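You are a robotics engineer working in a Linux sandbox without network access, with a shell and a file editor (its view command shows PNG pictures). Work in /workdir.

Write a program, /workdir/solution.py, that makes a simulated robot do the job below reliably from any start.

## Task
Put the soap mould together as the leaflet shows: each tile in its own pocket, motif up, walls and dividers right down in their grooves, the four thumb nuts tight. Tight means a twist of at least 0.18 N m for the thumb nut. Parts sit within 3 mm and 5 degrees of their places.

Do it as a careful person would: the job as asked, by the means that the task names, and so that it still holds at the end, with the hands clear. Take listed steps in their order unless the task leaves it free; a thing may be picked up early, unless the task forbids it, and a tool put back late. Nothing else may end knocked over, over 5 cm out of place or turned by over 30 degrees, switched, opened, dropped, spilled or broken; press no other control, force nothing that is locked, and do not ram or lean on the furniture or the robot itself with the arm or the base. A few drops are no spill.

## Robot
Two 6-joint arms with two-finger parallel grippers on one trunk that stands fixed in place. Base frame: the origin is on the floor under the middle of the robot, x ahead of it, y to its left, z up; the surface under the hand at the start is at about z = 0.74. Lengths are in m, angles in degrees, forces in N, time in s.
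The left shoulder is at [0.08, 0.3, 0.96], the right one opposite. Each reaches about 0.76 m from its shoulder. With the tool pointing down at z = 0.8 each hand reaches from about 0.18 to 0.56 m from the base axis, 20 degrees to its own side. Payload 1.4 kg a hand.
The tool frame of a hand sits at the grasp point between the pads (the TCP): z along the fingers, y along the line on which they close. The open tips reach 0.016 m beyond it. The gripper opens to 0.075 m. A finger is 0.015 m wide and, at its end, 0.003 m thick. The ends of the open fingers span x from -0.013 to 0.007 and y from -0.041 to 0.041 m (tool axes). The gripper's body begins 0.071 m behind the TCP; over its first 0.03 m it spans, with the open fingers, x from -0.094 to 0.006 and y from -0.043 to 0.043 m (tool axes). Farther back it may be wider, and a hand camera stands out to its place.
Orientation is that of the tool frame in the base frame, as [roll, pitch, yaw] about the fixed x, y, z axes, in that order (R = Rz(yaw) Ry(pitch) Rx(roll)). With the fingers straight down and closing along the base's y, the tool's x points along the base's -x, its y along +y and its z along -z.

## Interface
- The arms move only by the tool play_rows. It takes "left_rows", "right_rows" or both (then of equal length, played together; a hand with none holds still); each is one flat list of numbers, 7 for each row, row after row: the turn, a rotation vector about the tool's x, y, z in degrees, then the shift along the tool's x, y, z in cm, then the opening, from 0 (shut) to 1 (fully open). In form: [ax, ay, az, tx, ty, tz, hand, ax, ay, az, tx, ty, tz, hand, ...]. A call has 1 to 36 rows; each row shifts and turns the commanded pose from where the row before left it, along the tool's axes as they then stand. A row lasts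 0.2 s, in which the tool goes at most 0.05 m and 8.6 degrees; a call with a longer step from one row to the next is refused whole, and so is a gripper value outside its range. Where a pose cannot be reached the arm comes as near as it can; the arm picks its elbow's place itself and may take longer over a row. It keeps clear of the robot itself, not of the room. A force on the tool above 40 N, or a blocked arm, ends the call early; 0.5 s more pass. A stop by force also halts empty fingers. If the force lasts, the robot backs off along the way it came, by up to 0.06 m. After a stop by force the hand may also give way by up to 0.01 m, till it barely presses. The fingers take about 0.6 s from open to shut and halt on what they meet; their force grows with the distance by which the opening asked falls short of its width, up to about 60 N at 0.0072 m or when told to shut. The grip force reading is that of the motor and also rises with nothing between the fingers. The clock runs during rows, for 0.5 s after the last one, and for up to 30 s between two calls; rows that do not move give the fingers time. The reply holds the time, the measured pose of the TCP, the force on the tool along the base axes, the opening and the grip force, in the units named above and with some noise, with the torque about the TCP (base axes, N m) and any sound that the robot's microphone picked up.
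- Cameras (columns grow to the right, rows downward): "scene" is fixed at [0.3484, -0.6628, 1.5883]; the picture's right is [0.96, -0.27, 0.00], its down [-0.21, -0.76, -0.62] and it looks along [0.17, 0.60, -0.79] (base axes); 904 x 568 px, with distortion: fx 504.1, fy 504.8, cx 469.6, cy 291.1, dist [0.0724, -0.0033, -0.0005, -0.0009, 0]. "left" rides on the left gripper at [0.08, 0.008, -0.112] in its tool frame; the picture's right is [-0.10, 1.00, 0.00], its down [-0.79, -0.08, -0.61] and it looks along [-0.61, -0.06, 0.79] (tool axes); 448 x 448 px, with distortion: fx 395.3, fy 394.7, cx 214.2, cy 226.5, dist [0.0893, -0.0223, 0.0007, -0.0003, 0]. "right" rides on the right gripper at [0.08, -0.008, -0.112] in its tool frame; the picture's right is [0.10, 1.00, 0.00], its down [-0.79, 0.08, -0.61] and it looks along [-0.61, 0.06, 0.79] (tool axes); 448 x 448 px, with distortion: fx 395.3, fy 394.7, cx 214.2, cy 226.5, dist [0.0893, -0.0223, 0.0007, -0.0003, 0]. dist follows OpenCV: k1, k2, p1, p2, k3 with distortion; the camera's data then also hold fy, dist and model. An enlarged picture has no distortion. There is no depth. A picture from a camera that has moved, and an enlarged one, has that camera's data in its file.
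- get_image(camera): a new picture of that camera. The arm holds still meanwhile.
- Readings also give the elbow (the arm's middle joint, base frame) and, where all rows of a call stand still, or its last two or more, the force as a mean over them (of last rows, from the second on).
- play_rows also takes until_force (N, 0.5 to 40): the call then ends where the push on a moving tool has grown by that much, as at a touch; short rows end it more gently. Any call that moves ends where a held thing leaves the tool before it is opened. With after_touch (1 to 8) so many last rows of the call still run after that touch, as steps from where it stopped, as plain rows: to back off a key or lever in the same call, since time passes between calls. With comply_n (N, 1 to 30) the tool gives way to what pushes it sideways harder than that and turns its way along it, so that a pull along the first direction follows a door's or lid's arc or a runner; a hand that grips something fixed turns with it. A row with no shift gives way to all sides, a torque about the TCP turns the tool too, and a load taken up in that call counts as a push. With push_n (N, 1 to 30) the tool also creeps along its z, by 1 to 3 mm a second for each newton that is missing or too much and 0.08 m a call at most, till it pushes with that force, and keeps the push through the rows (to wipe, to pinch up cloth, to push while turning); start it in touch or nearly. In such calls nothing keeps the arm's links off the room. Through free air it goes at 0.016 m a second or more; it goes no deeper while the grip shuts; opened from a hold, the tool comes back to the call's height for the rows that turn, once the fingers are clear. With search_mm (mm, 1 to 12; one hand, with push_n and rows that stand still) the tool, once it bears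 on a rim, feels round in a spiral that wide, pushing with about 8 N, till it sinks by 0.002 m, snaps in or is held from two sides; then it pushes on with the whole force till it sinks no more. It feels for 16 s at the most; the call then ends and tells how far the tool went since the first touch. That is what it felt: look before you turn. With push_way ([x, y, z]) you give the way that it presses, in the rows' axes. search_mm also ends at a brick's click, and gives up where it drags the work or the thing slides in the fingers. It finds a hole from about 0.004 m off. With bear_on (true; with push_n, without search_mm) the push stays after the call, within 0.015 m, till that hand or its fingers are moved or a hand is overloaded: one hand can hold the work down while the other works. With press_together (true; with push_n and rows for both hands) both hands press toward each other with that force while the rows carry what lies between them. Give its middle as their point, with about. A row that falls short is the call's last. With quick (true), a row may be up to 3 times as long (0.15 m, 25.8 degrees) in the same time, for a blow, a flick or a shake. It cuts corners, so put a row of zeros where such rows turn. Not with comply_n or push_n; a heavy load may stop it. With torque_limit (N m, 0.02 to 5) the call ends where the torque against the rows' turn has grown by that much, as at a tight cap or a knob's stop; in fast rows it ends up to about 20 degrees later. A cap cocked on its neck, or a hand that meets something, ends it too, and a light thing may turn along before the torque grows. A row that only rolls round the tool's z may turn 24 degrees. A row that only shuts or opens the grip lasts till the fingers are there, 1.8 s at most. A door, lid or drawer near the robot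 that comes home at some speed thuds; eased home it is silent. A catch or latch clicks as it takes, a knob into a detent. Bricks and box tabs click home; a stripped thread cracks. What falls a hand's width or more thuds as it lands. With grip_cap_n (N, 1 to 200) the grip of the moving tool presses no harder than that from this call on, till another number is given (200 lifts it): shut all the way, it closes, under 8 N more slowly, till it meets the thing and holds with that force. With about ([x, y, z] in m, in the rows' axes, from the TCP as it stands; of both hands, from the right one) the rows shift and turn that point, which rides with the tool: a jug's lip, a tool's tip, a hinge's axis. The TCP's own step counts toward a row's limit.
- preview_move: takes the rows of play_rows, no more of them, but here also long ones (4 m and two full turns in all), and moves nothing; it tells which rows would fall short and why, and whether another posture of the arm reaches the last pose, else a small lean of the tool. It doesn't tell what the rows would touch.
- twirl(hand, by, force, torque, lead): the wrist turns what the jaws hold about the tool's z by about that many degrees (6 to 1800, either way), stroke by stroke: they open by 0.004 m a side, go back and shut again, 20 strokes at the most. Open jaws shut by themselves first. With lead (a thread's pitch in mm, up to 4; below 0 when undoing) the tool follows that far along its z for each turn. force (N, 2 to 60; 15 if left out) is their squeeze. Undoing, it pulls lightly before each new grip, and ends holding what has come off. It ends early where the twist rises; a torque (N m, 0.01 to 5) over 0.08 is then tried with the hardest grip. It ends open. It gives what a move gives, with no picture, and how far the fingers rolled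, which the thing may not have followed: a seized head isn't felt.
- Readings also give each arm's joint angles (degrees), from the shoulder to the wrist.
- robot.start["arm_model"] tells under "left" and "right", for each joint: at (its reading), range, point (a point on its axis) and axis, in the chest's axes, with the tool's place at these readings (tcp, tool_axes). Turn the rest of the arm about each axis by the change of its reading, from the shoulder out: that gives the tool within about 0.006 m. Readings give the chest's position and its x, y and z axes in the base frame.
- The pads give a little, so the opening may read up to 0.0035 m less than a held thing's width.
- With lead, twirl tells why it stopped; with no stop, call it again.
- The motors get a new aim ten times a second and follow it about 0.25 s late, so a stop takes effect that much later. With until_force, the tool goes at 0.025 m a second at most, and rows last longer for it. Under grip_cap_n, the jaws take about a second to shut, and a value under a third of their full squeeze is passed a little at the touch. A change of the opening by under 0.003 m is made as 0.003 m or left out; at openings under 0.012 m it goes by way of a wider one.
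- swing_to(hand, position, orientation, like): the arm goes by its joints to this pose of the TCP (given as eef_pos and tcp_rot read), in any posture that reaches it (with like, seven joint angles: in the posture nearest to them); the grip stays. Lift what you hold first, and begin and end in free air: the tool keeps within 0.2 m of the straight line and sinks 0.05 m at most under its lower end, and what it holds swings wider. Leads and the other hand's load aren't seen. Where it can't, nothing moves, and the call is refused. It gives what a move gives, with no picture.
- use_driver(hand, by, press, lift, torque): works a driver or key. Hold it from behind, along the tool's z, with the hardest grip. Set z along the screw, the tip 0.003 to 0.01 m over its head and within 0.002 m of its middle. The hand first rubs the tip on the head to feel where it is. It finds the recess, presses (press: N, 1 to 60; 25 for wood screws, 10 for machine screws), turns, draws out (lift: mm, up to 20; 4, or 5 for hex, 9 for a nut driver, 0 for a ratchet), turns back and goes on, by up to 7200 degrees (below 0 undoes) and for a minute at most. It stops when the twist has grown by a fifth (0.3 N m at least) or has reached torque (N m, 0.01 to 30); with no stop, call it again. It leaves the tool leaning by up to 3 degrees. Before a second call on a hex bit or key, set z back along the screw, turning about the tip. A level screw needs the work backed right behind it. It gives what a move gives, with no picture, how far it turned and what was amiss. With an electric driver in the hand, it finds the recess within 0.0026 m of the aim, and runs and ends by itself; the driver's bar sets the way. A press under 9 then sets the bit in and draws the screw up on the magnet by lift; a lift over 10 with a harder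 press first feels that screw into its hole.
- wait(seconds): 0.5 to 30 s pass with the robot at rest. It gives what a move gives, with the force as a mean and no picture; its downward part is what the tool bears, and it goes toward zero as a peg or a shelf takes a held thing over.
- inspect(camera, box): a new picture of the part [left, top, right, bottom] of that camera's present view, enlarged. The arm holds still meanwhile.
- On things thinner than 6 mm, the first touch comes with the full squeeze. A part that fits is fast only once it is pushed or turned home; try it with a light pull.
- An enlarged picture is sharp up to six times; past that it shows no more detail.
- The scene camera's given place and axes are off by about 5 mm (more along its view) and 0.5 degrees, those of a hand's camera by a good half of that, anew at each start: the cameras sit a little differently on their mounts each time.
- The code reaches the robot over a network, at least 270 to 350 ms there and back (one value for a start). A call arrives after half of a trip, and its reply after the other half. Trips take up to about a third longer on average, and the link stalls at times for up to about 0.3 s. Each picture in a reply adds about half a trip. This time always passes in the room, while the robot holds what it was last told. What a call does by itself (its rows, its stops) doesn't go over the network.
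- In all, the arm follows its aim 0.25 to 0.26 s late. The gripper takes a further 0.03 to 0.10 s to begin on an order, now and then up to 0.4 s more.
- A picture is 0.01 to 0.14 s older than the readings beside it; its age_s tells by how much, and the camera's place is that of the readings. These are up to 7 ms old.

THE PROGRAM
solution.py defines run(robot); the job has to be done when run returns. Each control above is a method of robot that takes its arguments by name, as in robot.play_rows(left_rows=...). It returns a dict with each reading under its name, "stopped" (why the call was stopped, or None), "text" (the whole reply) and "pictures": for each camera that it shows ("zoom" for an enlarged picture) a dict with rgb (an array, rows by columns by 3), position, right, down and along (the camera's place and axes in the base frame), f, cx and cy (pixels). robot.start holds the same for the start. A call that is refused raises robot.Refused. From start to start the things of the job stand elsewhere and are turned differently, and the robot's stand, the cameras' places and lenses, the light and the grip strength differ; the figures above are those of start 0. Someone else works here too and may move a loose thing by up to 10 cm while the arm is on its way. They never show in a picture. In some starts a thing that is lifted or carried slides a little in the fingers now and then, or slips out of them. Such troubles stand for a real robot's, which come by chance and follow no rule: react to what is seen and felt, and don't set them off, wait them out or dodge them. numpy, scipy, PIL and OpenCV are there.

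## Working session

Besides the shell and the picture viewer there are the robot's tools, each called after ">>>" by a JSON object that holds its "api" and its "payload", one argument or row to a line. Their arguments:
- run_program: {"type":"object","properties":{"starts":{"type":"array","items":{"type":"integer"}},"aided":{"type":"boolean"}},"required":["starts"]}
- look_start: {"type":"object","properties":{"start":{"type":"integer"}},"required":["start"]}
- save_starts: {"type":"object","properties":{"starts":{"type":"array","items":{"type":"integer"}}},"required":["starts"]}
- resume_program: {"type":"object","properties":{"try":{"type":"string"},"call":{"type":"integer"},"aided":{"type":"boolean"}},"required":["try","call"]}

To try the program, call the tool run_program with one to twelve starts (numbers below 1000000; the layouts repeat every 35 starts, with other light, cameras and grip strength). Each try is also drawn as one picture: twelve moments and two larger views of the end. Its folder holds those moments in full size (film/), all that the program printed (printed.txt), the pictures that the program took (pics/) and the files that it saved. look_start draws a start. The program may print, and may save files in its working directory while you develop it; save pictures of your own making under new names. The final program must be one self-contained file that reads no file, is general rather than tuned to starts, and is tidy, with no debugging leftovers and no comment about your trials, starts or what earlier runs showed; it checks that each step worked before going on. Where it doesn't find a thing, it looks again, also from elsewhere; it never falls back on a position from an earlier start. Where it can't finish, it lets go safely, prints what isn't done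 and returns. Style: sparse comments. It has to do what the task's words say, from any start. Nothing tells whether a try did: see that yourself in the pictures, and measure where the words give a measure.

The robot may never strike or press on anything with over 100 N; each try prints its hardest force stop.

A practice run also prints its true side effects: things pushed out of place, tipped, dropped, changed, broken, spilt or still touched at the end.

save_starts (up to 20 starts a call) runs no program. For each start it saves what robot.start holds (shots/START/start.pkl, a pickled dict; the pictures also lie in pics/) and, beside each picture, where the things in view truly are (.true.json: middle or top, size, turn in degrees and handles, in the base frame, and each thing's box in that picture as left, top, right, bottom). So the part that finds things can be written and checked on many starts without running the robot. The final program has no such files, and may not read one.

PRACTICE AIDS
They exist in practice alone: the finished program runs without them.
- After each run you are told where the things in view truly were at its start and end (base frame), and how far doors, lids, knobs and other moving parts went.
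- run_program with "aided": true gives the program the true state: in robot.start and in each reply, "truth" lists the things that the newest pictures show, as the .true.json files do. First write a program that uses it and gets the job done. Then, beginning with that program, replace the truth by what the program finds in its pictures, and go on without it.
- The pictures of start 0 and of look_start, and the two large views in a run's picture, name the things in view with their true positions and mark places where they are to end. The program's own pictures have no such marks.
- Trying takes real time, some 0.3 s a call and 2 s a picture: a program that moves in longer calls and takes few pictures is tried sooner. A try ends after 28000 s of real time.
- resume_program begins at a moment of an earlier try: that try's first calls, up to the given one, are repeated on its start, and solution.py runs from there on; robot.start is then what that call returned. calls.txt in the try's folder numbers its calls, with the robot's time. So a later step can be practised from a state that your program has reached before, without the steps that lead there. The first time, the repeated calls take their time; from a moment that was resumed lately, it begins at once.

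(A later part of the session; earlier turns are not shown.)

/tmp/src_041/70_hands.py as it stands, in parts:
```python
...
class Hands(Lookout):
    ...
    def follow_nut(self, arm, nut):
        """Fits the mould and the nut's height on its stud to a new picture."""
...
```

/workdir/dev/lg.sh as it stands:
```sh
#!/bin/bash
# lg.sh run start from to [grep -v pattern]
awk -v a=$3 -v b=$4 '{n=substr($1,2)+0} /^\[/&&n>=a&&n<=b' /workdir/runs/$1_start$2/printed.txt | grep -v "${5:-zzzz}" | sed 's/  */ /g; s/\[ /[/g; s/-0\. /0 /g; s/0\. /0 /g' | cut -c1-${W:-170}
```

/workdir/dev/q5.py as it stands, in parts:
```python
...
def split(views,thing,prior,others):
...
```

```bash
cd /workdir && sed -n 331,538p src/40_plan.py
```

```text
                    for a, b in ((give, take), (take, give))):
                return give, take, meetings[i]
        tried += 1
        if tried == 15:
            break
    return None


class Slot:
    """A place in the base's frame: what goes there, and the poses that it may have."""

    def __init__(self, name, x, y, z, *yaws):
        self.name, self.kind = name, 'tile' if name in POCKETS else name
        self.poses = [flat(x * MM, y * MM, z * MM, yaw * DEG) for yaw in yaws]
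        self.part, self.tight = None, False

    @property
    def done(self):
        return self.part is not None and (self.tight or self.kind != 'nut')


NUT_SEAT, PITCH = (PLATE + 60) * MM, MM / (2 * np.pi)


def leaflet():
    return [
        [Slot(colour, x, y, PLATE - POCKET_DEPTH, 90, -90) for colour, (x, y) in sorted(POCKETS.items(), key=lambda p: abs(p[1][0]))],
        [Slot('long wall', 0, y, PLATE, 180 * (y > 0)) for y in (83.5, -83.5)],
        [Slot('end wall', x, 0, PLATE, np.sign(x) * 90) for x in (89, -89)],
        [Slot('long divider', 0, 0, PLATE, 0, 180)],
        [Slot('cross divider', x, 0, PLATE, 90, -90) for x in (28.5, -28.5)],
        [Slot('bar', x, 0, PLATE + 50, 90, -90) for x in (104, -104)],
        [Slot('nut', x, y, STUD_TOP - ENTRY['nut'] / MM, *range(0, 360, 20)) for x, y in STUDS],
    ]


def nut_pose(nut, yaw, tilt):
    return tip_pose(yaw, tilt, nut.world[:3, 3] + UP * GRIPS['nut'][0] * MM, 0.006)


def strokes(arms, nut):
    """The arm and tilt that turn a nut farthest in one stroke; the headings at which strokes begin and end, and the hand comes down."""
    options = []
    for arm, tilt in itertools.product(arms, np.array([0, 8, 15, 22, 30, 36]) * DEG):
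        yaws = np.angle(planar(nut.world)[0] - complex(*arm.foot[:2])) + np.arange(150, -150, -3) * DEG
        poses = np.array([nut_pose(nut, yaw, tilt) for yaw in yaws])
        q = arm.solve([poses, raised(poses, HOVER)])
        on, over = arm.ease(q)
        good = (on > 4 * DEG) & (q[0, :, 2] > STRAIGHTEST + 8 * DEG) & off_deck(poses, 0.003)
        for fine, run in itertools.groupby(range(len(yaws)), good.__getitem__):
            run = list(run)
            entry = max(run[:len(run) // 2 + 1], key=lambda i: min(over[i], 5 * DEG))
            if fine and len(run) > 10 and over[entry] > -2 * DEG:
                worth = 3 * DEG * len(run) - 1.5 * tilt + 0.3 * whim(nut)
                options.append((worth, arm, tilt, yaws[run[0]], yaws[run[-1]], yaws[entry]))
    if not options:
        raise Trouble('no hand can turn a nut there')
    return max(options, key=lambda option: option[0])[1:]


# ---------------------------------------------------------------- moving things about on the table (places are complex numbers)

def planar(T):
    return complex(T[0, 3], T[1, 3]), yaw_of(T)


def footprint(thing):
    F, size = stance(thing)
    return apply(F, grid((-size[0] / 2, size[0] / 2), (-size[1] / 2, size[1] / 2), (0, 0), step=0.012))[:, :2] @ (1, 1j)


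def gaps(size, spots, yaws, things):
    """The gaps between each thing and a rectangle at each of these places."""
    rows = np.zeros((len(things), len(spots)))
    for row, thing in zip(rows, things):
        local = (footprint(thing) - spots[:, None]) * np.exp(-1j * (yaws + 0 * spots.real))[:, None]
        row[:] = np.hypot(np.maximum(abs(local.real) - size[0] / 2, 0), np.maximum(abs(local.imag) - size[1] / 2, 0)).min(1)
    return rows


def border(things):
    """The outline, anticlockwise, of the part of the table that is known to be there because things lie on it."""
    points = np.concatenate([footprint(t) for t in things])
    return cv2.convexHull(np.c_[points.real, points.imag].astype(np.float32))[:, 0] @ (1, 1j)


def overhang(outline, size, spots, yaws):
    ends = spots[:, None] + np.exp(1j * (yaws + 0 * spots.real))[:, None] * (np.array(rectangle(*size[:2])) @ (1, 1j))
    sides = np.roll(outline, -1) - outline
    return -((ends[..., None] - outline) * np.conj(sides) / abs(sides)).imag.min((1, 2))


def awkwardness(arms, kind, spots, yaws, limit=0.48):
    """How hard it is to reach a part at these places: the tool can lean out along the part, but not across it."""
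    out = np.array([spots - complex(*arm.foot[:2]) for arm in arms])
    gain = 0.035 if kind == 'nut' else 0.14 * abs(np.cos(np.angle(out) - yaws)) ** 1.3
    return (np.maximum((abs(out) - gain).min(0) - limit, 0) / 0.012) ** 2


def trouble_of_moving(things):
    return np.array([1e4 if t.parent else {'nut': 2, 'tile': 3, 'bar': 8, 'end wall': 15, 'long wall': 15}.get(t.kind, 1e4) for t in things])


def base_target(base, needs, things, outline):
    """A place for the base at which the arms reach all the open slots, and the things that are in the way there."""
    here, yaw = planar(base.world)
    spots = np.r_[here, RNG.uniform((0.38, -0.09), (0.56, 0.09), (2500, 2)) @ (1, 1j)]
    yaws = yaw + np.r_[0, RNG.uniform(-1, 1, 2500)]
    cost = 4 * (spots != here) + abs(spots - here) / 0.1 + abs(yaws - yaw) / 0.5
    cost += (np.maximum(overhang(outline, base.shape.size, spots, yaws) - 0.012, 0) / 0.003) ** 2
    cost += (np.maximum(0.42 - spots.real, 0) / 0.015) ** 2
    for slot, detours in needs:
        offset, angle = planar(slot.poses[0])
        hard = {arm: awkwardness([arm], slot.kind, spots + offset * np.exp(1j * yaws), yaws + angle) for arm in detours}
        cost += np.min([hard[arm] + 5 * np.maximum(hard[arm] - 7, 0) + detours[arm] for arm in detours], 0)
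    best = np.r_[0, np.argsort(cost)[:1000]]
    spots, yaws, cost = spots[best], yaws[best], cost[best]
    room = np.array([gaps(base.shape.size, here + s * (spots - here), yaw + s * (yaws - yaw), things) for s in np.linspace(0, 1, 9)])
    blocking = (room.min(0) < np.minimum(0.01, room[0] - 0.003)) | (room[-1] < np.minimum(0.014, room[0] - 0.003))
    i = (cost + trouble_of_moving(things) @ blocking).argmin()
    return flat(spots[i].real, spots[i].imag, TABLE, yaws[i]), [t for t, b in zip(things, blocking[:, i]) if b]


def base_drag(arms, base, target, studs, things):
    """For each hand a stud to pinch and the tool's pose there, such that together they can take the base to the target."""
    path = np.array([between(base.world, target, s) for s in np.linspace(0, 1, 5)])
    attitudes = list(itertools.product(np.arange(-60, 61, 15) * DEG, np.arange(0, 46, 7.5) * DEG))
    options = {arm: [] for arm in arms}
    for arm, stud in itertools.product(arms, studs):
        poses = np.array([[tip_pose(yaw, tilt, apply(B, stud), 0.007) for yaw, tilt in attitudes] for B in path])
        cost = strain(arm, poses, HOVER).max(0) + [(tilt / 0.4) ** 2 + (yaw + 0.15 * arm.side) ** 2 for yaw, tilt in attitudes]
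        for i in np.argsort(cost)[:12]:
            if cost[i] < np.inf and all(clearance(T, hand_points(0.026), things + [Thing('base', B)]) > 0.002 for T, B in zip(poses[:, i], path)):
                options[arm].append((cost[i], stud, poses[:, i]))
    for pair in sorted(itertools.product(*options.values()), key=lambda pair: pair[0][0] + pair[1][0]):
        (_, one, left), (_, other, right) = pair
        if one is not other and all(clearance(A, hand_points(0.026), hand_things(B, 0.026), 0.03) > 0.025 for A, B in zip(left, right)):
            return {arm: (stud, poses[0]) for arm, (_, stud, poses) in zip(arms, pair)}
    return None


def free_places(part, things, outline, cost_of):
    """Poses on the table for a part as it lies, with room round them; the cheapest first."""
    F, size = stance(part)
    spots, yaws = RNG.uniform((0.25, -0.58), (0.58, 0.58), (3000, 2)) @ (1, 1j), RNG.uniform(-np.pi, np.pi, 3000)
    cost = cost_of(spots, yaws) + abs(spots - planar(F)[0]) / 0.15 + (np.maximum(0.34 - spots.real, 0) / 0.03) ** 2
    cost += 0.4 * wrap(yaws - yaw_of(F)) ** 2
    cost += (np.maximum(overhang(outline, size, spots, yaws) - 0.005, 0) / 0.004) ** 2
    others = [t for t in things if t is not part]
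    wanted = np.array([0.06 if t.kind == 'base' else 0.04 if stance(t)[1][2] > 0.03 else 0.025 for t in others])[:, None]
    room = gaps(size, spots, yaws, others)
    cost += np.where(room.min(0) > 0.012, ((np.maximum(1 - room / wanted, 0) / 0.2) ** 2).max(0), np.inf)
    return [flat(spots[i].real, spots[i].imag, TABLE, yaws[i]) @ inverse(F) @ part.world for i in np.argsort(cost)[:40] if cost[i] < 50]


def touching(arm, points, count=5000):
    """Poses in which the shut fingertips' lowest corner is at one of the points."""
    spots = RNG.choice(points, count)
    azimuth, tilt, roll = RNG.uniform((-0.7, 0, -2), (0.7, 0.95, 2), (count, 3)).T
    azimuth += np.arctan2(*(spots - arm.foot).T[1::-1])
    poses = np.array([downward(a, t) @ flat(0, 0, 0, r) for a, t, r in zip(azimuth, tilt, roll)])
    tips = poses[:, :3, :3] @ TIPS.T
    poses[:, :3, 3] = spots - tips[np.arange(count), :, tips[:, 2].argmin(1)]
    return poses, tilt


def slide_plan(arm, thing, riders, hook, things, outline, cost_of):
    """A touch with shut fingers, on top or hooked behind a divider; a move that lowers the cost; and what is in its way."""
    F, size = stance(thing)
    here, yaw = planar(F)
    others = [t for t in things if t is not thing and t not in riders]
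    moves = RNG.uniform(0.02, 0.24, 3000) * np.exp(2j * np.pi * RNG.random(3000))
    turns = np.r_[np.zeros(1501), RNG.uniform(-0.9, 0.9, 1500) * (not riders)]
    if hook:
        back = F[:3, 1] * np.sign(F[:3, 1] @ (F[:3, 3] - arm.foot))
        first = min((t.world[:3, 3] - F[:3, 3]) @ back for t in riders)
        if first > 0.02:
            return None
        points = [F[:3, 3] + back * (first + d) + UP * 0.041 + F[:3, 0] * 0.006 * s for d in (0.016, 0.02, 0.024) for s in (-1, 0, 1)]
        moves = abs(moves) * complex(*-back[:2]) * np.exp(0.1j * np.angle(moves))
    else:
        a, b = size[:2] / 2 - np.minimum(size[:2] / 2, (0.022, 0.01))
        points = apply(F, grid((-a, a), (-b, b), (size[2],) * 2, step=0.007))
    moves = np.r_[0, moves]
    room = np.min([[gaps(stance(t)[1], planar(stance(t)[0])[0] + s * moves, yaw + s * turns, others) for s in np.linspace(0, 1, 9)]
                   for t in [thing] + riders], 0)
    blocking = room.min(0) < np.minimum(0.012, room[0] - 0.002)
    crowding = np.where(blocking, 0, np.maximum(0.03 - room[-1], 0) / 0.01).max(0) ** 2
    cost = cost_of(moves, turns) + abs(moves) / 0.15 + 2 * (turns != 0) + abs(turns) + crowding + trouble_of_moving(others) @ blocking
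    beyond = overhang(outline, size, here + moves, yaw + turns)
    cost[beyond > max(beyond[0], 0) + 0.02] = np.inf
    poses, tilt = touching(arm, points)
    start = strain(arm, poses, 0.02)
    effort = (tilt / 0.35) ** 2 + (abs(poses[:, :2, 3] @ (1, 1j) - here) / 0.06) ** 2
    good = np.argsort(start + effort)[:min(np.isfinite(start).sum(), 900)]
    poses, start, effort, cloud = poses[good], start[good], effort[good], hand_points(0)
    free = functools.lru_cache(None)(lambda i: clearance(raised(poses[i], 0.003), cloud, things) > (0.003 if hook else 0.001))
    better = [k for k in np.argsort(cost) if cost[k] < 0.8 * cost[0] - 0.5]
    for k in [better[int(rank) - 1] for rank in np.unique(np.geomspace(1, len(better), 30).round())] if better and len(good) else ():
        stages = [shift(s * moves[k].real, s * moves[k].imag) @ about(F[:3, 3], UP * s * turns[k]) for s in (0.25, 0.5, 0.75, 1)]
        ways = np.array([stage @ poses for stage in stages])
        total = np.maximum(strain(arm, ways[1::2], 0.02).max(0), start) + effort
        staying = [t for t, b in zip(others, blocking[:, k]) if not b]
        for i in itertools.islice(filter(free, np.argsort(total)[:np.isfinite(total).sum()]), 12):
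            if all(clearance(T, cloud, staying, table=False) > 0.004 for T in ways[:, i]):
                return inverse(thing.world) @ poses[i], stages[-1], [t for t in others if t not in staying]
    return None
```

```bash
cd /workdir && W=200 bash dev/lg.sh 041 76 553 581 'fit ' | cut -c1-330 | head -12; echo; W=200 bash dev/lg.sh 041 110 112 222 'fit ' | grep -v "recover\|search\|found" | cut -c1-330 | head -14; echo; W=200 bash dev/lg.sh 041 90 688 776 'fit \|TEXT' | cut -c1-120 | head -24;  echo; W=200 bash dev/lg.sh 041 99 914 1005 'fit \|TEXT' | cut -c1-100 | awk '{printf "%s | ", $0}' | sed 's/play_rows stopped in//g; s/the held thing left the tool; the comm[a-z ]*/LEFT/g; s/ [0-9]*s\]/]/g' | cut -c1-2500
```

```text
[553 926s] > lose nut(0.402,-0.393,0.740,-28)
[553 928s] found nut(0.482,-0.301,0.740,-0) LOST []
[553 928s] > arrange
[553 928s] > drag_base (0.400,-0.089,0.740,64)
[556 935s] TEXT ['right hand out of reach, approached as far as the arm can: row 5 (row 5: the arm would meet the other arm; short by 0.008 m and 3.0 degrees)', "right joints allow a turn about the to
[556 935s] !! in drag_base the arms are in each other's way
[556 935s] > recover
[557 936s] > search
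[565 948s] found LOST []
[565 948s] > arrange
[565 948s] > drag_base (0.387,-0.090,0.740,60)
[570 955s] TEXT ["left joints allow a turn about the tool's z of: [140.0, -90.0]", "right joints allow a turn about the tool's z of: [140.0, -90.0]"]

[112 213s] > drag_base (0.434,-0.051,0.740,-179)
[117 219s] TEXT ["left joints allow a turn about the tool's z of: [20.0, -100.0]", "right joints allow a turn about the tool's z of: [90.0, -140.0]"]
[118 220s] TEXT ["left joints allow a turn about the tool's z of: [20.0, -100.0]", "right joints allow a turn about the tool's z of: [90.0, -140.0]"]
[123 228s] > drag_base (0.428,-0.058,0.740,-178)
[131 236s] TEXT ['left hand out of reach, approached as far as the arm can: row 2 (row 2: the arm would meet the other arm; short by 0.004 m and 0.0 degrees)', "left joints allow a turn about the tool
[131 236s] !! in drag_base the arms are in each other's way
[133 239s] TEXT ['left hand out of reach, approached as far as the arm can: row 1 (row 1: the arm would meet the other arm; short by 0.01 m and 0.0 degrees)', "left joints allow a turn about the tool'
[144 254s] > arrange
[144 254s] > drag_base (0.425,-0.045,0.740,-175)
[152 264s] TEXT ['left hand out of reach, approached as far as the arm can: row 1 (row 1: the arm would meet the other arm; short by 0.004 m and 0.0 degrees)', "left joints allow a turn about the tool
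[152 264s] !! in drag_base the arms are in each other's way
[163 277s] > arrange
[163 277s] > drag_base (0.434,-0.051,0.740,-176)
[171 289s] TEXT ['left hand out of reach, approached as far as the arm can: row 1 (row 1: the arm would meet the other arm; short by 0.004 m and 0.0 degrees)', "left joints allow a turn about the tool

[688 1157s] > tighten slot nut
[694 1177s] twist True 12 [0.05, 0.14, 0.08] w 24.7 14.1
[698 1198s] twist True 12 [0.04, -0.11, 0.03] w 23.9 15.2
[702 1220s] twist True 12 [0.04, 0.06, 0.04] w 24.7 14.5
[706 1240s] twist True 12 [0.09, 0.05, 0.03] w 23.9 14.3
[710 1263s] twist True 12 [0.0, -0.1, 0.04] w 25.1 10.8
[714 1285s] twist True 12 [0.11, 0.11, 0.03] w 23.9 14.0
[718 1307s] twist True 12 [-0.17, -0.55, -0.05] w 25.1 8.8
[720 1313s] !! in tighten the left arm cannot reach there
[720 1313s] > recover
[721 1314s] > search
[729 1329s] found LOST []
[729 1329s] > tighten slot nut
[733 1347s] twist True 12 [0.0, 0.05, 0.06] w 24.7 8.9
[737 1371s] twist True 12 [0.06, 0.03, 0.06] w 24.3 8.2
[741 1400s] twist True 12 [0.07, 0.14, 0.01] w 24.7 14.3
[743 1407s] !! in tighten the left arm cannot reach there
[743 1407s] > recover
[743 1407s] > search
[751 1422s] found LOST []
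[751 1422s] > tighten slot nut
[756 1440s] twist True 12 [0.03, 0.08, 0.02] w 25.1 6.8
[759 1445s] !! in tighten the left arm cannot reach there
[759 1445s] > recover

[914] > tighten slot nut | [919] twist True 12 [0.11, 0.03, 0.03] w 24.8 15.8 | [923] twist True 12 [-0.06, 0.1, 0.09] w 24.1 14.7 | [927] twist True 12 [-0.1, -0.08, 0.04] w 24.8 15.0 | [931] twist True 12 [0.04, 0.07, 0.02] w 24.1 14.9 | [935] twist True 12 [-0.11, -0.01, 0.04] w 24.6 14.6 | [938] twist True 12 [-0.06, 0.02, 0.05] w 24.4 15.2 | [941] twist True 12 [0.05, 0.13, 0.05] w 24.0 11.5 | [944] twist True 12 [-0.07, -0.06, 0.1] w 24.9 10.6 | [947] twist True 12 [0.14, 0.1, 0.05] w 24.0 14.1 | [951] twist True 12 [0.05, -0.06, 0.15] w 22.7 6.6 | [955] STOPPED  row 6 (left hand): LEFT| [955] twist True 12 [0.01, 0.03, 0.0] w 7.2 0.4 | [960] STOPPED  row 7 (left hand): LEFT| [960] twist True 12 [0.01, -0.04, -0.02] w 0.0 9.0 | [964] STOPPED  row 13 (left hand): LEFT| [964] twist True 12 [0.0, -0.03, -0.01] w 0.0 41.2 | [969] STOPPED  row 9 (left hand): LEFT| [969] twist True 12 [-0.03, -0.05, 0.04] w 11.1 0.8 | [974] STOPPED  row 12 (left hand): LEFT| [974] twist True 12 [-0.01, 0.0, -0.03] w 9.2 0.4 | [979] STOPPED  row 7 (left hand): LEFT| [979] twist True 12 [0.02, -0.02, -0.02] w 0.0 0.1 | [984] STOPPED  row 9 (left hand): LEFT| [984] twist True 12 [0.01, -0.01, -0.05] w 0.0 20.1 | [988] STOPPED  row 10 (left hand): LEFT| [988] twist True 12 [-0.01, -0.05, 0.03] w 0.0 45.5 | [993] STOPPED  row 8 (left hand): LEFT| [993] twist True 12 [-0.03, -0.01, 0.08] w 8.0 1.2 | [996] !! in tighten a nut does not get tight | [996] > recover | [997] > search | [1005] > lose base(0.448,-0.040,0.740,-90) | 
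```

```bash
cd /workdir && W=200 bash dev/lg.sh 041 99 914 975 'TEXT\|twist\|STOP' | cut -c1-110; python - <<'EOF'
import cv2,numpy as np,glob
fs=sorted(glob.glob('/workdir/runs/041_start99/fits/*follow_nut.jpg')); fs=[f for f in fs if 916<=int(f.split('/')[-1][:4])<=975]
ims=[]
for f in [fs[i] for i in (0,4,8,9,10,11,12,13)]:
    i=cv2.resize(cv2.imread(f)[130:370,100:340],(320,320),interpolation=cv2.INTER_CUBIC); cv2.putText(i,f.split('/')[-1][:4],(4,14),0,.5,(0,255,255)); ims.append(i)
cv2.imwrite('/workdir/pics/s.png',np.vstack([np.hstack(ims[:4]),np.hstack(ims[4:])]))
EOF
```

```text
[914 1957s] fit watch 0.67/761 base 0.55/130 [-0.3 0.1 0 0 0 0 ] [-0.1 0.4 0.8 0 0 0.1] [0.1 0.3 0 -0.1 0 -0.1
[914 1957s] misfit [0 0.8 0.3 0.9 1.4 0 ] xy 0.8 z 0.3..0.3
[914 1957s] > tighten slot nut
[917 1964s] fit follow_nut 0.59/431 base 0.54/19 [3.9 1.7 0 0 0 -0.1] [-0.2 0.1 -0.2 0 -0.1 0 ]
[921 1984s] fit follow_nut 0.56/501 base 0.82/23 [0.7 -1.1 0 0 0 -0.5] [0 -0.1 -0.4 -0.1 0.1 0 ]
[925 2007s] fit follow_nut 0.57/522 base 0.43/43 [-0.1 -1. 0 0 0 0.2] [0 0 -0.8 0 0 0 ]
[929 2027s] fit follow_nut 0.57/505 base 0.55/27 [-1.6 1.6 0 0 0 0 ] [0.1 0.1 -1.7 0.2 0 0 ]
[933 2048s] fit follow_nut 0.58/494 base 0.74/35 [-0.2 0.4 0 0 0 0 ] [0 0 0.2 0 0 0 ]
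[937 2067s] fit follow_nut 0.55/495 base 0.70/33 [-0.5 0.1 0 0 0 0 ] [0 0 0 0 -0.1 0 ]
[940 2087s] fit follow_nut 0.56/490 base 0.72/32 [0.3 -0.5 0 0 0 -0.1] [0 0 -0.1 0 0 0 ]
[943 2108s] fit follow_nut 0.57/495 base 0.80/35 [0 0.4 0 0 0 0 ] [0 0 0 0 0 0.]
[946 2130s] fit follow_nut 0.58/500 base 0.81/38 [0 -0.1 0 0 0 0 ] [0 0 -0.1 -0.1 0 0 ]
[949 2153s] fit follow_nut 0.55/505 base 0.73/24 [-0.9 -1.1 0 0 0 0 ] [0 -0.1 -1.6 0.1 0.1 0 ]
[953 2191s] fit follow_nut 0.57/536 base 0.80/46 [-1.4 2.6 0 0 0 0.3] [0.1 0.1 0.8 0 0 0 ]
[958 2221s] fit follow_nut 0.57/517 base 0.81/42 [-0.3 -0.3 0 0 0 -0.1] [0 0 0.7 -0.1 -0.1 0 ]
[963 2254s] fit follow_nut 0.57/473 base 0.75/27 [1.6 -1. 0 0 0 0.1] [-0.1 0 -0.5 0 0.1 0 ]
[967 2288s] fit follow_nut 0.57/513 base 0.63/26 [-0.9 0.4 0 0 0 0 ] [0 0 0.5 0 0.1 0 ]
[972 2315s] fit follow_nut 0.58/463 base 0.63/24 [1.2 -0.6 0 0 0 -0.2] [-0.1 0 -0.2 0 0 0 ]
```

View /workdir/pics/s.png

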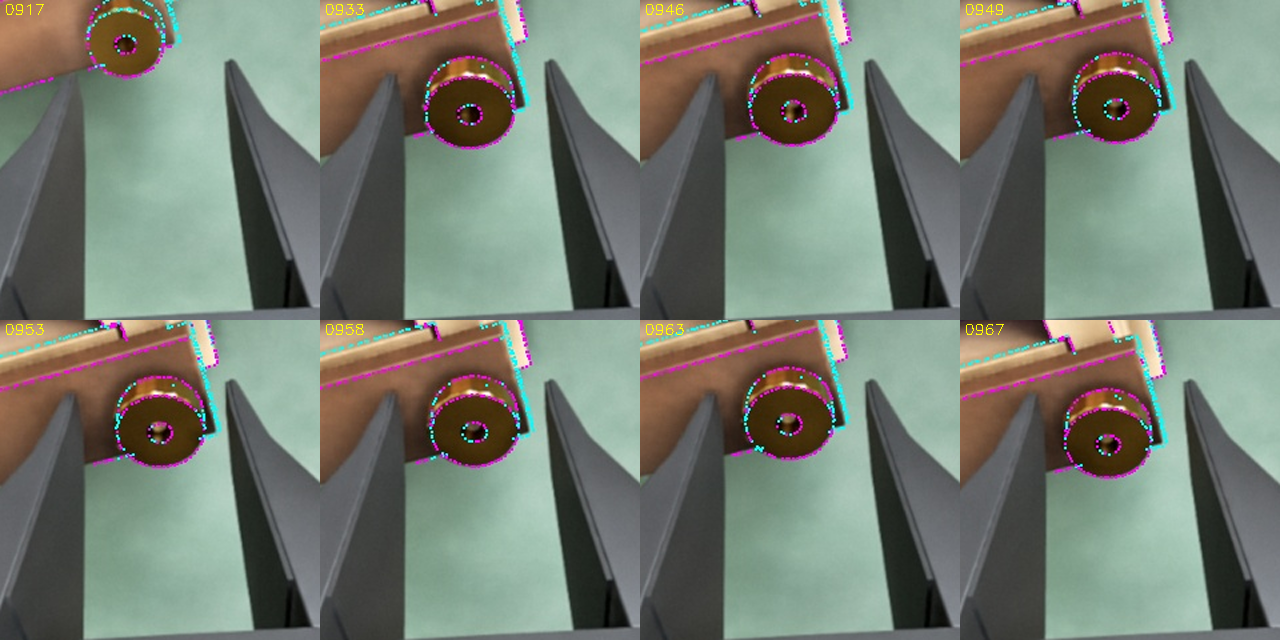

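```bash
cd /workdir && f(){ echo "== $1"; W=200 bash dev/lg.sh 041 $1 $2 $3 'fit \|TEXT\|misfit' | cut -c1-110 | sed 's/play_rows stopped in//g; s/the held thing left the tool.*/LEFT/g; s/the torque grew.*/TORQUE/; s/ [0-9]*s\]/]/g; s/twist True 12/L/; s/twist 0.45/H/; s/STOPPED//; s/\[[-0-9.]*, [-0-9.]*, \([-0-9.]*\)\]/\1/' | awk '{printf "%s | ", $0}'; echo; }; f 90 850 905; f 96 880 935; f 96 1102 1125; f 73 995 1025; f 78 800 830; f 78 690 745; f 84 770 800
```

```text
== 90
[851] L 0.07 w 23.9 11.9 | [855] L 0.07 w 23.9 12.4 | [859] L 0.02 w 23.9 10.5 | [863] L 0.04 w 24.3 10.7 | [866] L 0.04 w 23.9 13.2 | [870] L 0.04 w 23.9 12.3 | [875]   row 13 (right hand): LEFT | [875] L -0.03 w 4.9 0.0 | [880]   row 11 (right hand): LEFT | [880] L -0.01 w 0.0 17.2 | [884]   row 10 (right hand): LEFT | [884] L 0.02 w 0.0 38.2 | [888]   row 10 (right hand): LEFT | [888] L 0.0 w 4.2 0.0 | [893]   row 11 (right hand): LEFT | [893] L -0.02 w 1.5 0.0 | [899]   row 7 (right hand): TORQUE | [899] H -0.02 w 23.6 56.3 | [902] > return_rack | [902] > pick left nut(0.409,0.446,0.740,14) cost 0.0 lean 0 tilt 5 at -0 open 42 | 
== 96
[881] L 0.11 w 25.0 11.8 | [885] L 0.07 w 25.0 12.4 | [889] L 0.14 w 25.0 11.4 | [893] L 0.15 w 25.2 12.3 | [897] L 0.09 w 25.2 11.2 | [901] L 0.13 w 25.2 11.5 | [905]   row 19 (left hand): LEFT | [905] L 0.02 w 0.0 0.0 | [908] !! in tighten a nut does not get tight | [908] > recover | [909] > search | [917] found LOST [] | [917] > tighten slot nut | [921] L 0.13 w 25.0 12.1 | [926] L 0.15 w 25.0 11.6 | [930]   row 17 (left hand): LEFT | [930] L 0.02 w 2.6 0.0 | [935] L 0.13 w 25.0 10.8 | 
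== 96
[1102] found LOST [] | [1102] > tighten slot nut | [1106]   row 17 (left hand): LEFT | [1106] L -0.01 w 1.4 0.1 | [1111]   row 19 (left hand): LEFT | [1111] L 0.01 w 0.5 0.0 | [1115] L 0.06 w 24.0 9.4 | [1120]   row 4 (left hand): TORQUE | [1120] H -0.09 w 23.5 52.3 | [1123] > return_rack | [1123] > pick right nut(0.519,-0.431,0.740,71) cost 0.0 lean 0 tilt 5 at -0 open 42 | 
== 73
[997] L 0.05 w 24.8 12.7 | [1000] L 0.04 w 24.1 13.0 | [1004] L 0.0 w 24.4 11.8 | [1008]   row 16 (left hand): LEFT | [1008] L 0.03 w 0.0 22.3 | [1012] L 0.05 w 25.0 12.9 | [1017]   row 7 (left hand): TORQUE | [1017] H 0.03 w 23.6 51.4 | [1020] > return_rack | [1020] > pick left nut(0.536,0.317,0.740,-17) cost 1.0 lean 0 tilt 25 at -3 open 42 | 
== 78
[801] L 0.02 w 24.4 12.5 | [805] L 0.15 w 24.4 9.8 | [809] L 0.16 w 24.4 9.3 | [813]   row 19 (left hand): LEFT | [813] L -0.02 w 9.9 1.3 | [819]   row 8 (left hand): TORQUE | [819] H -0.02 w 23.4 50.0 | [822] > return_rack | [822] > pick right nut(0.368,-0.273,0.740,-20) cost 0.3 lean 0 tilt 15 at -2 open 42 | 
== 78
[691] L 0.06 w 24.1 10.9 | [694] L 0.03 w 24.8 13.4 | [697] L 0.05 w 24.1 12.7 | [700] L 0.05 w 24.8 13.7 | [704] L 0.05 w 24.1 12.2 | [710] H 0.05 w 24.4 50.3 | [711] H 0.07 w 24.4 49.4 | [712] H 0.04 w 24.4 50.0 | [713] H 0.05 w 24.4 49.9 | [714] H 0.06 w 24.4 50.0 | [715] H 0.05 w 24.4 49.7 | [721] H 0.04 w 23.4 49.9 | [722] H -0.01 w 23.4 49.7 | [723] H 0.07 w 23.4 50.2 | [724] H 0.08 w 23.4 50.0 | [725] H 0.02 w 23.4 50.3 | [726] H 0.06 w 23.4 49.8 | [732] H 0.07 w 24.4 49.8 | [733] H 0.34 w 24.4 49.9 | [734] H 0.55 w 23.8 49.6 | [737] > return_rack | [737] > pick right nut(0.244,-0.134,0.740,0) cost 0.1 lean 0 tilt 5 at -0 open 42 | [745] > place right slot nut (0.104,0.084,0.086,-20) | 
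== 84
[770] L 0.05 w 24.2 8.8 | [773] L 0.08 w 24.7 14.1 | [777] L 0.05 w 24.2 14.4 | [781] L 0.03 w 24.5 13.6 | [785] L 0.06 w 24.7 13.9 | [790] H -0.02 w 23.8 57.2 | [791] H 0.2 w 23.5 56.9 | [792]   row 7 (left hand): TORQUE | [792] H -0.05 w 23.5 57.1 | [795] > return_rack | [795] > pick left nut(0.254,0.096,0.740,0) cost 3.6 lean 0 tilt 15 at -1 open 42 | 
```

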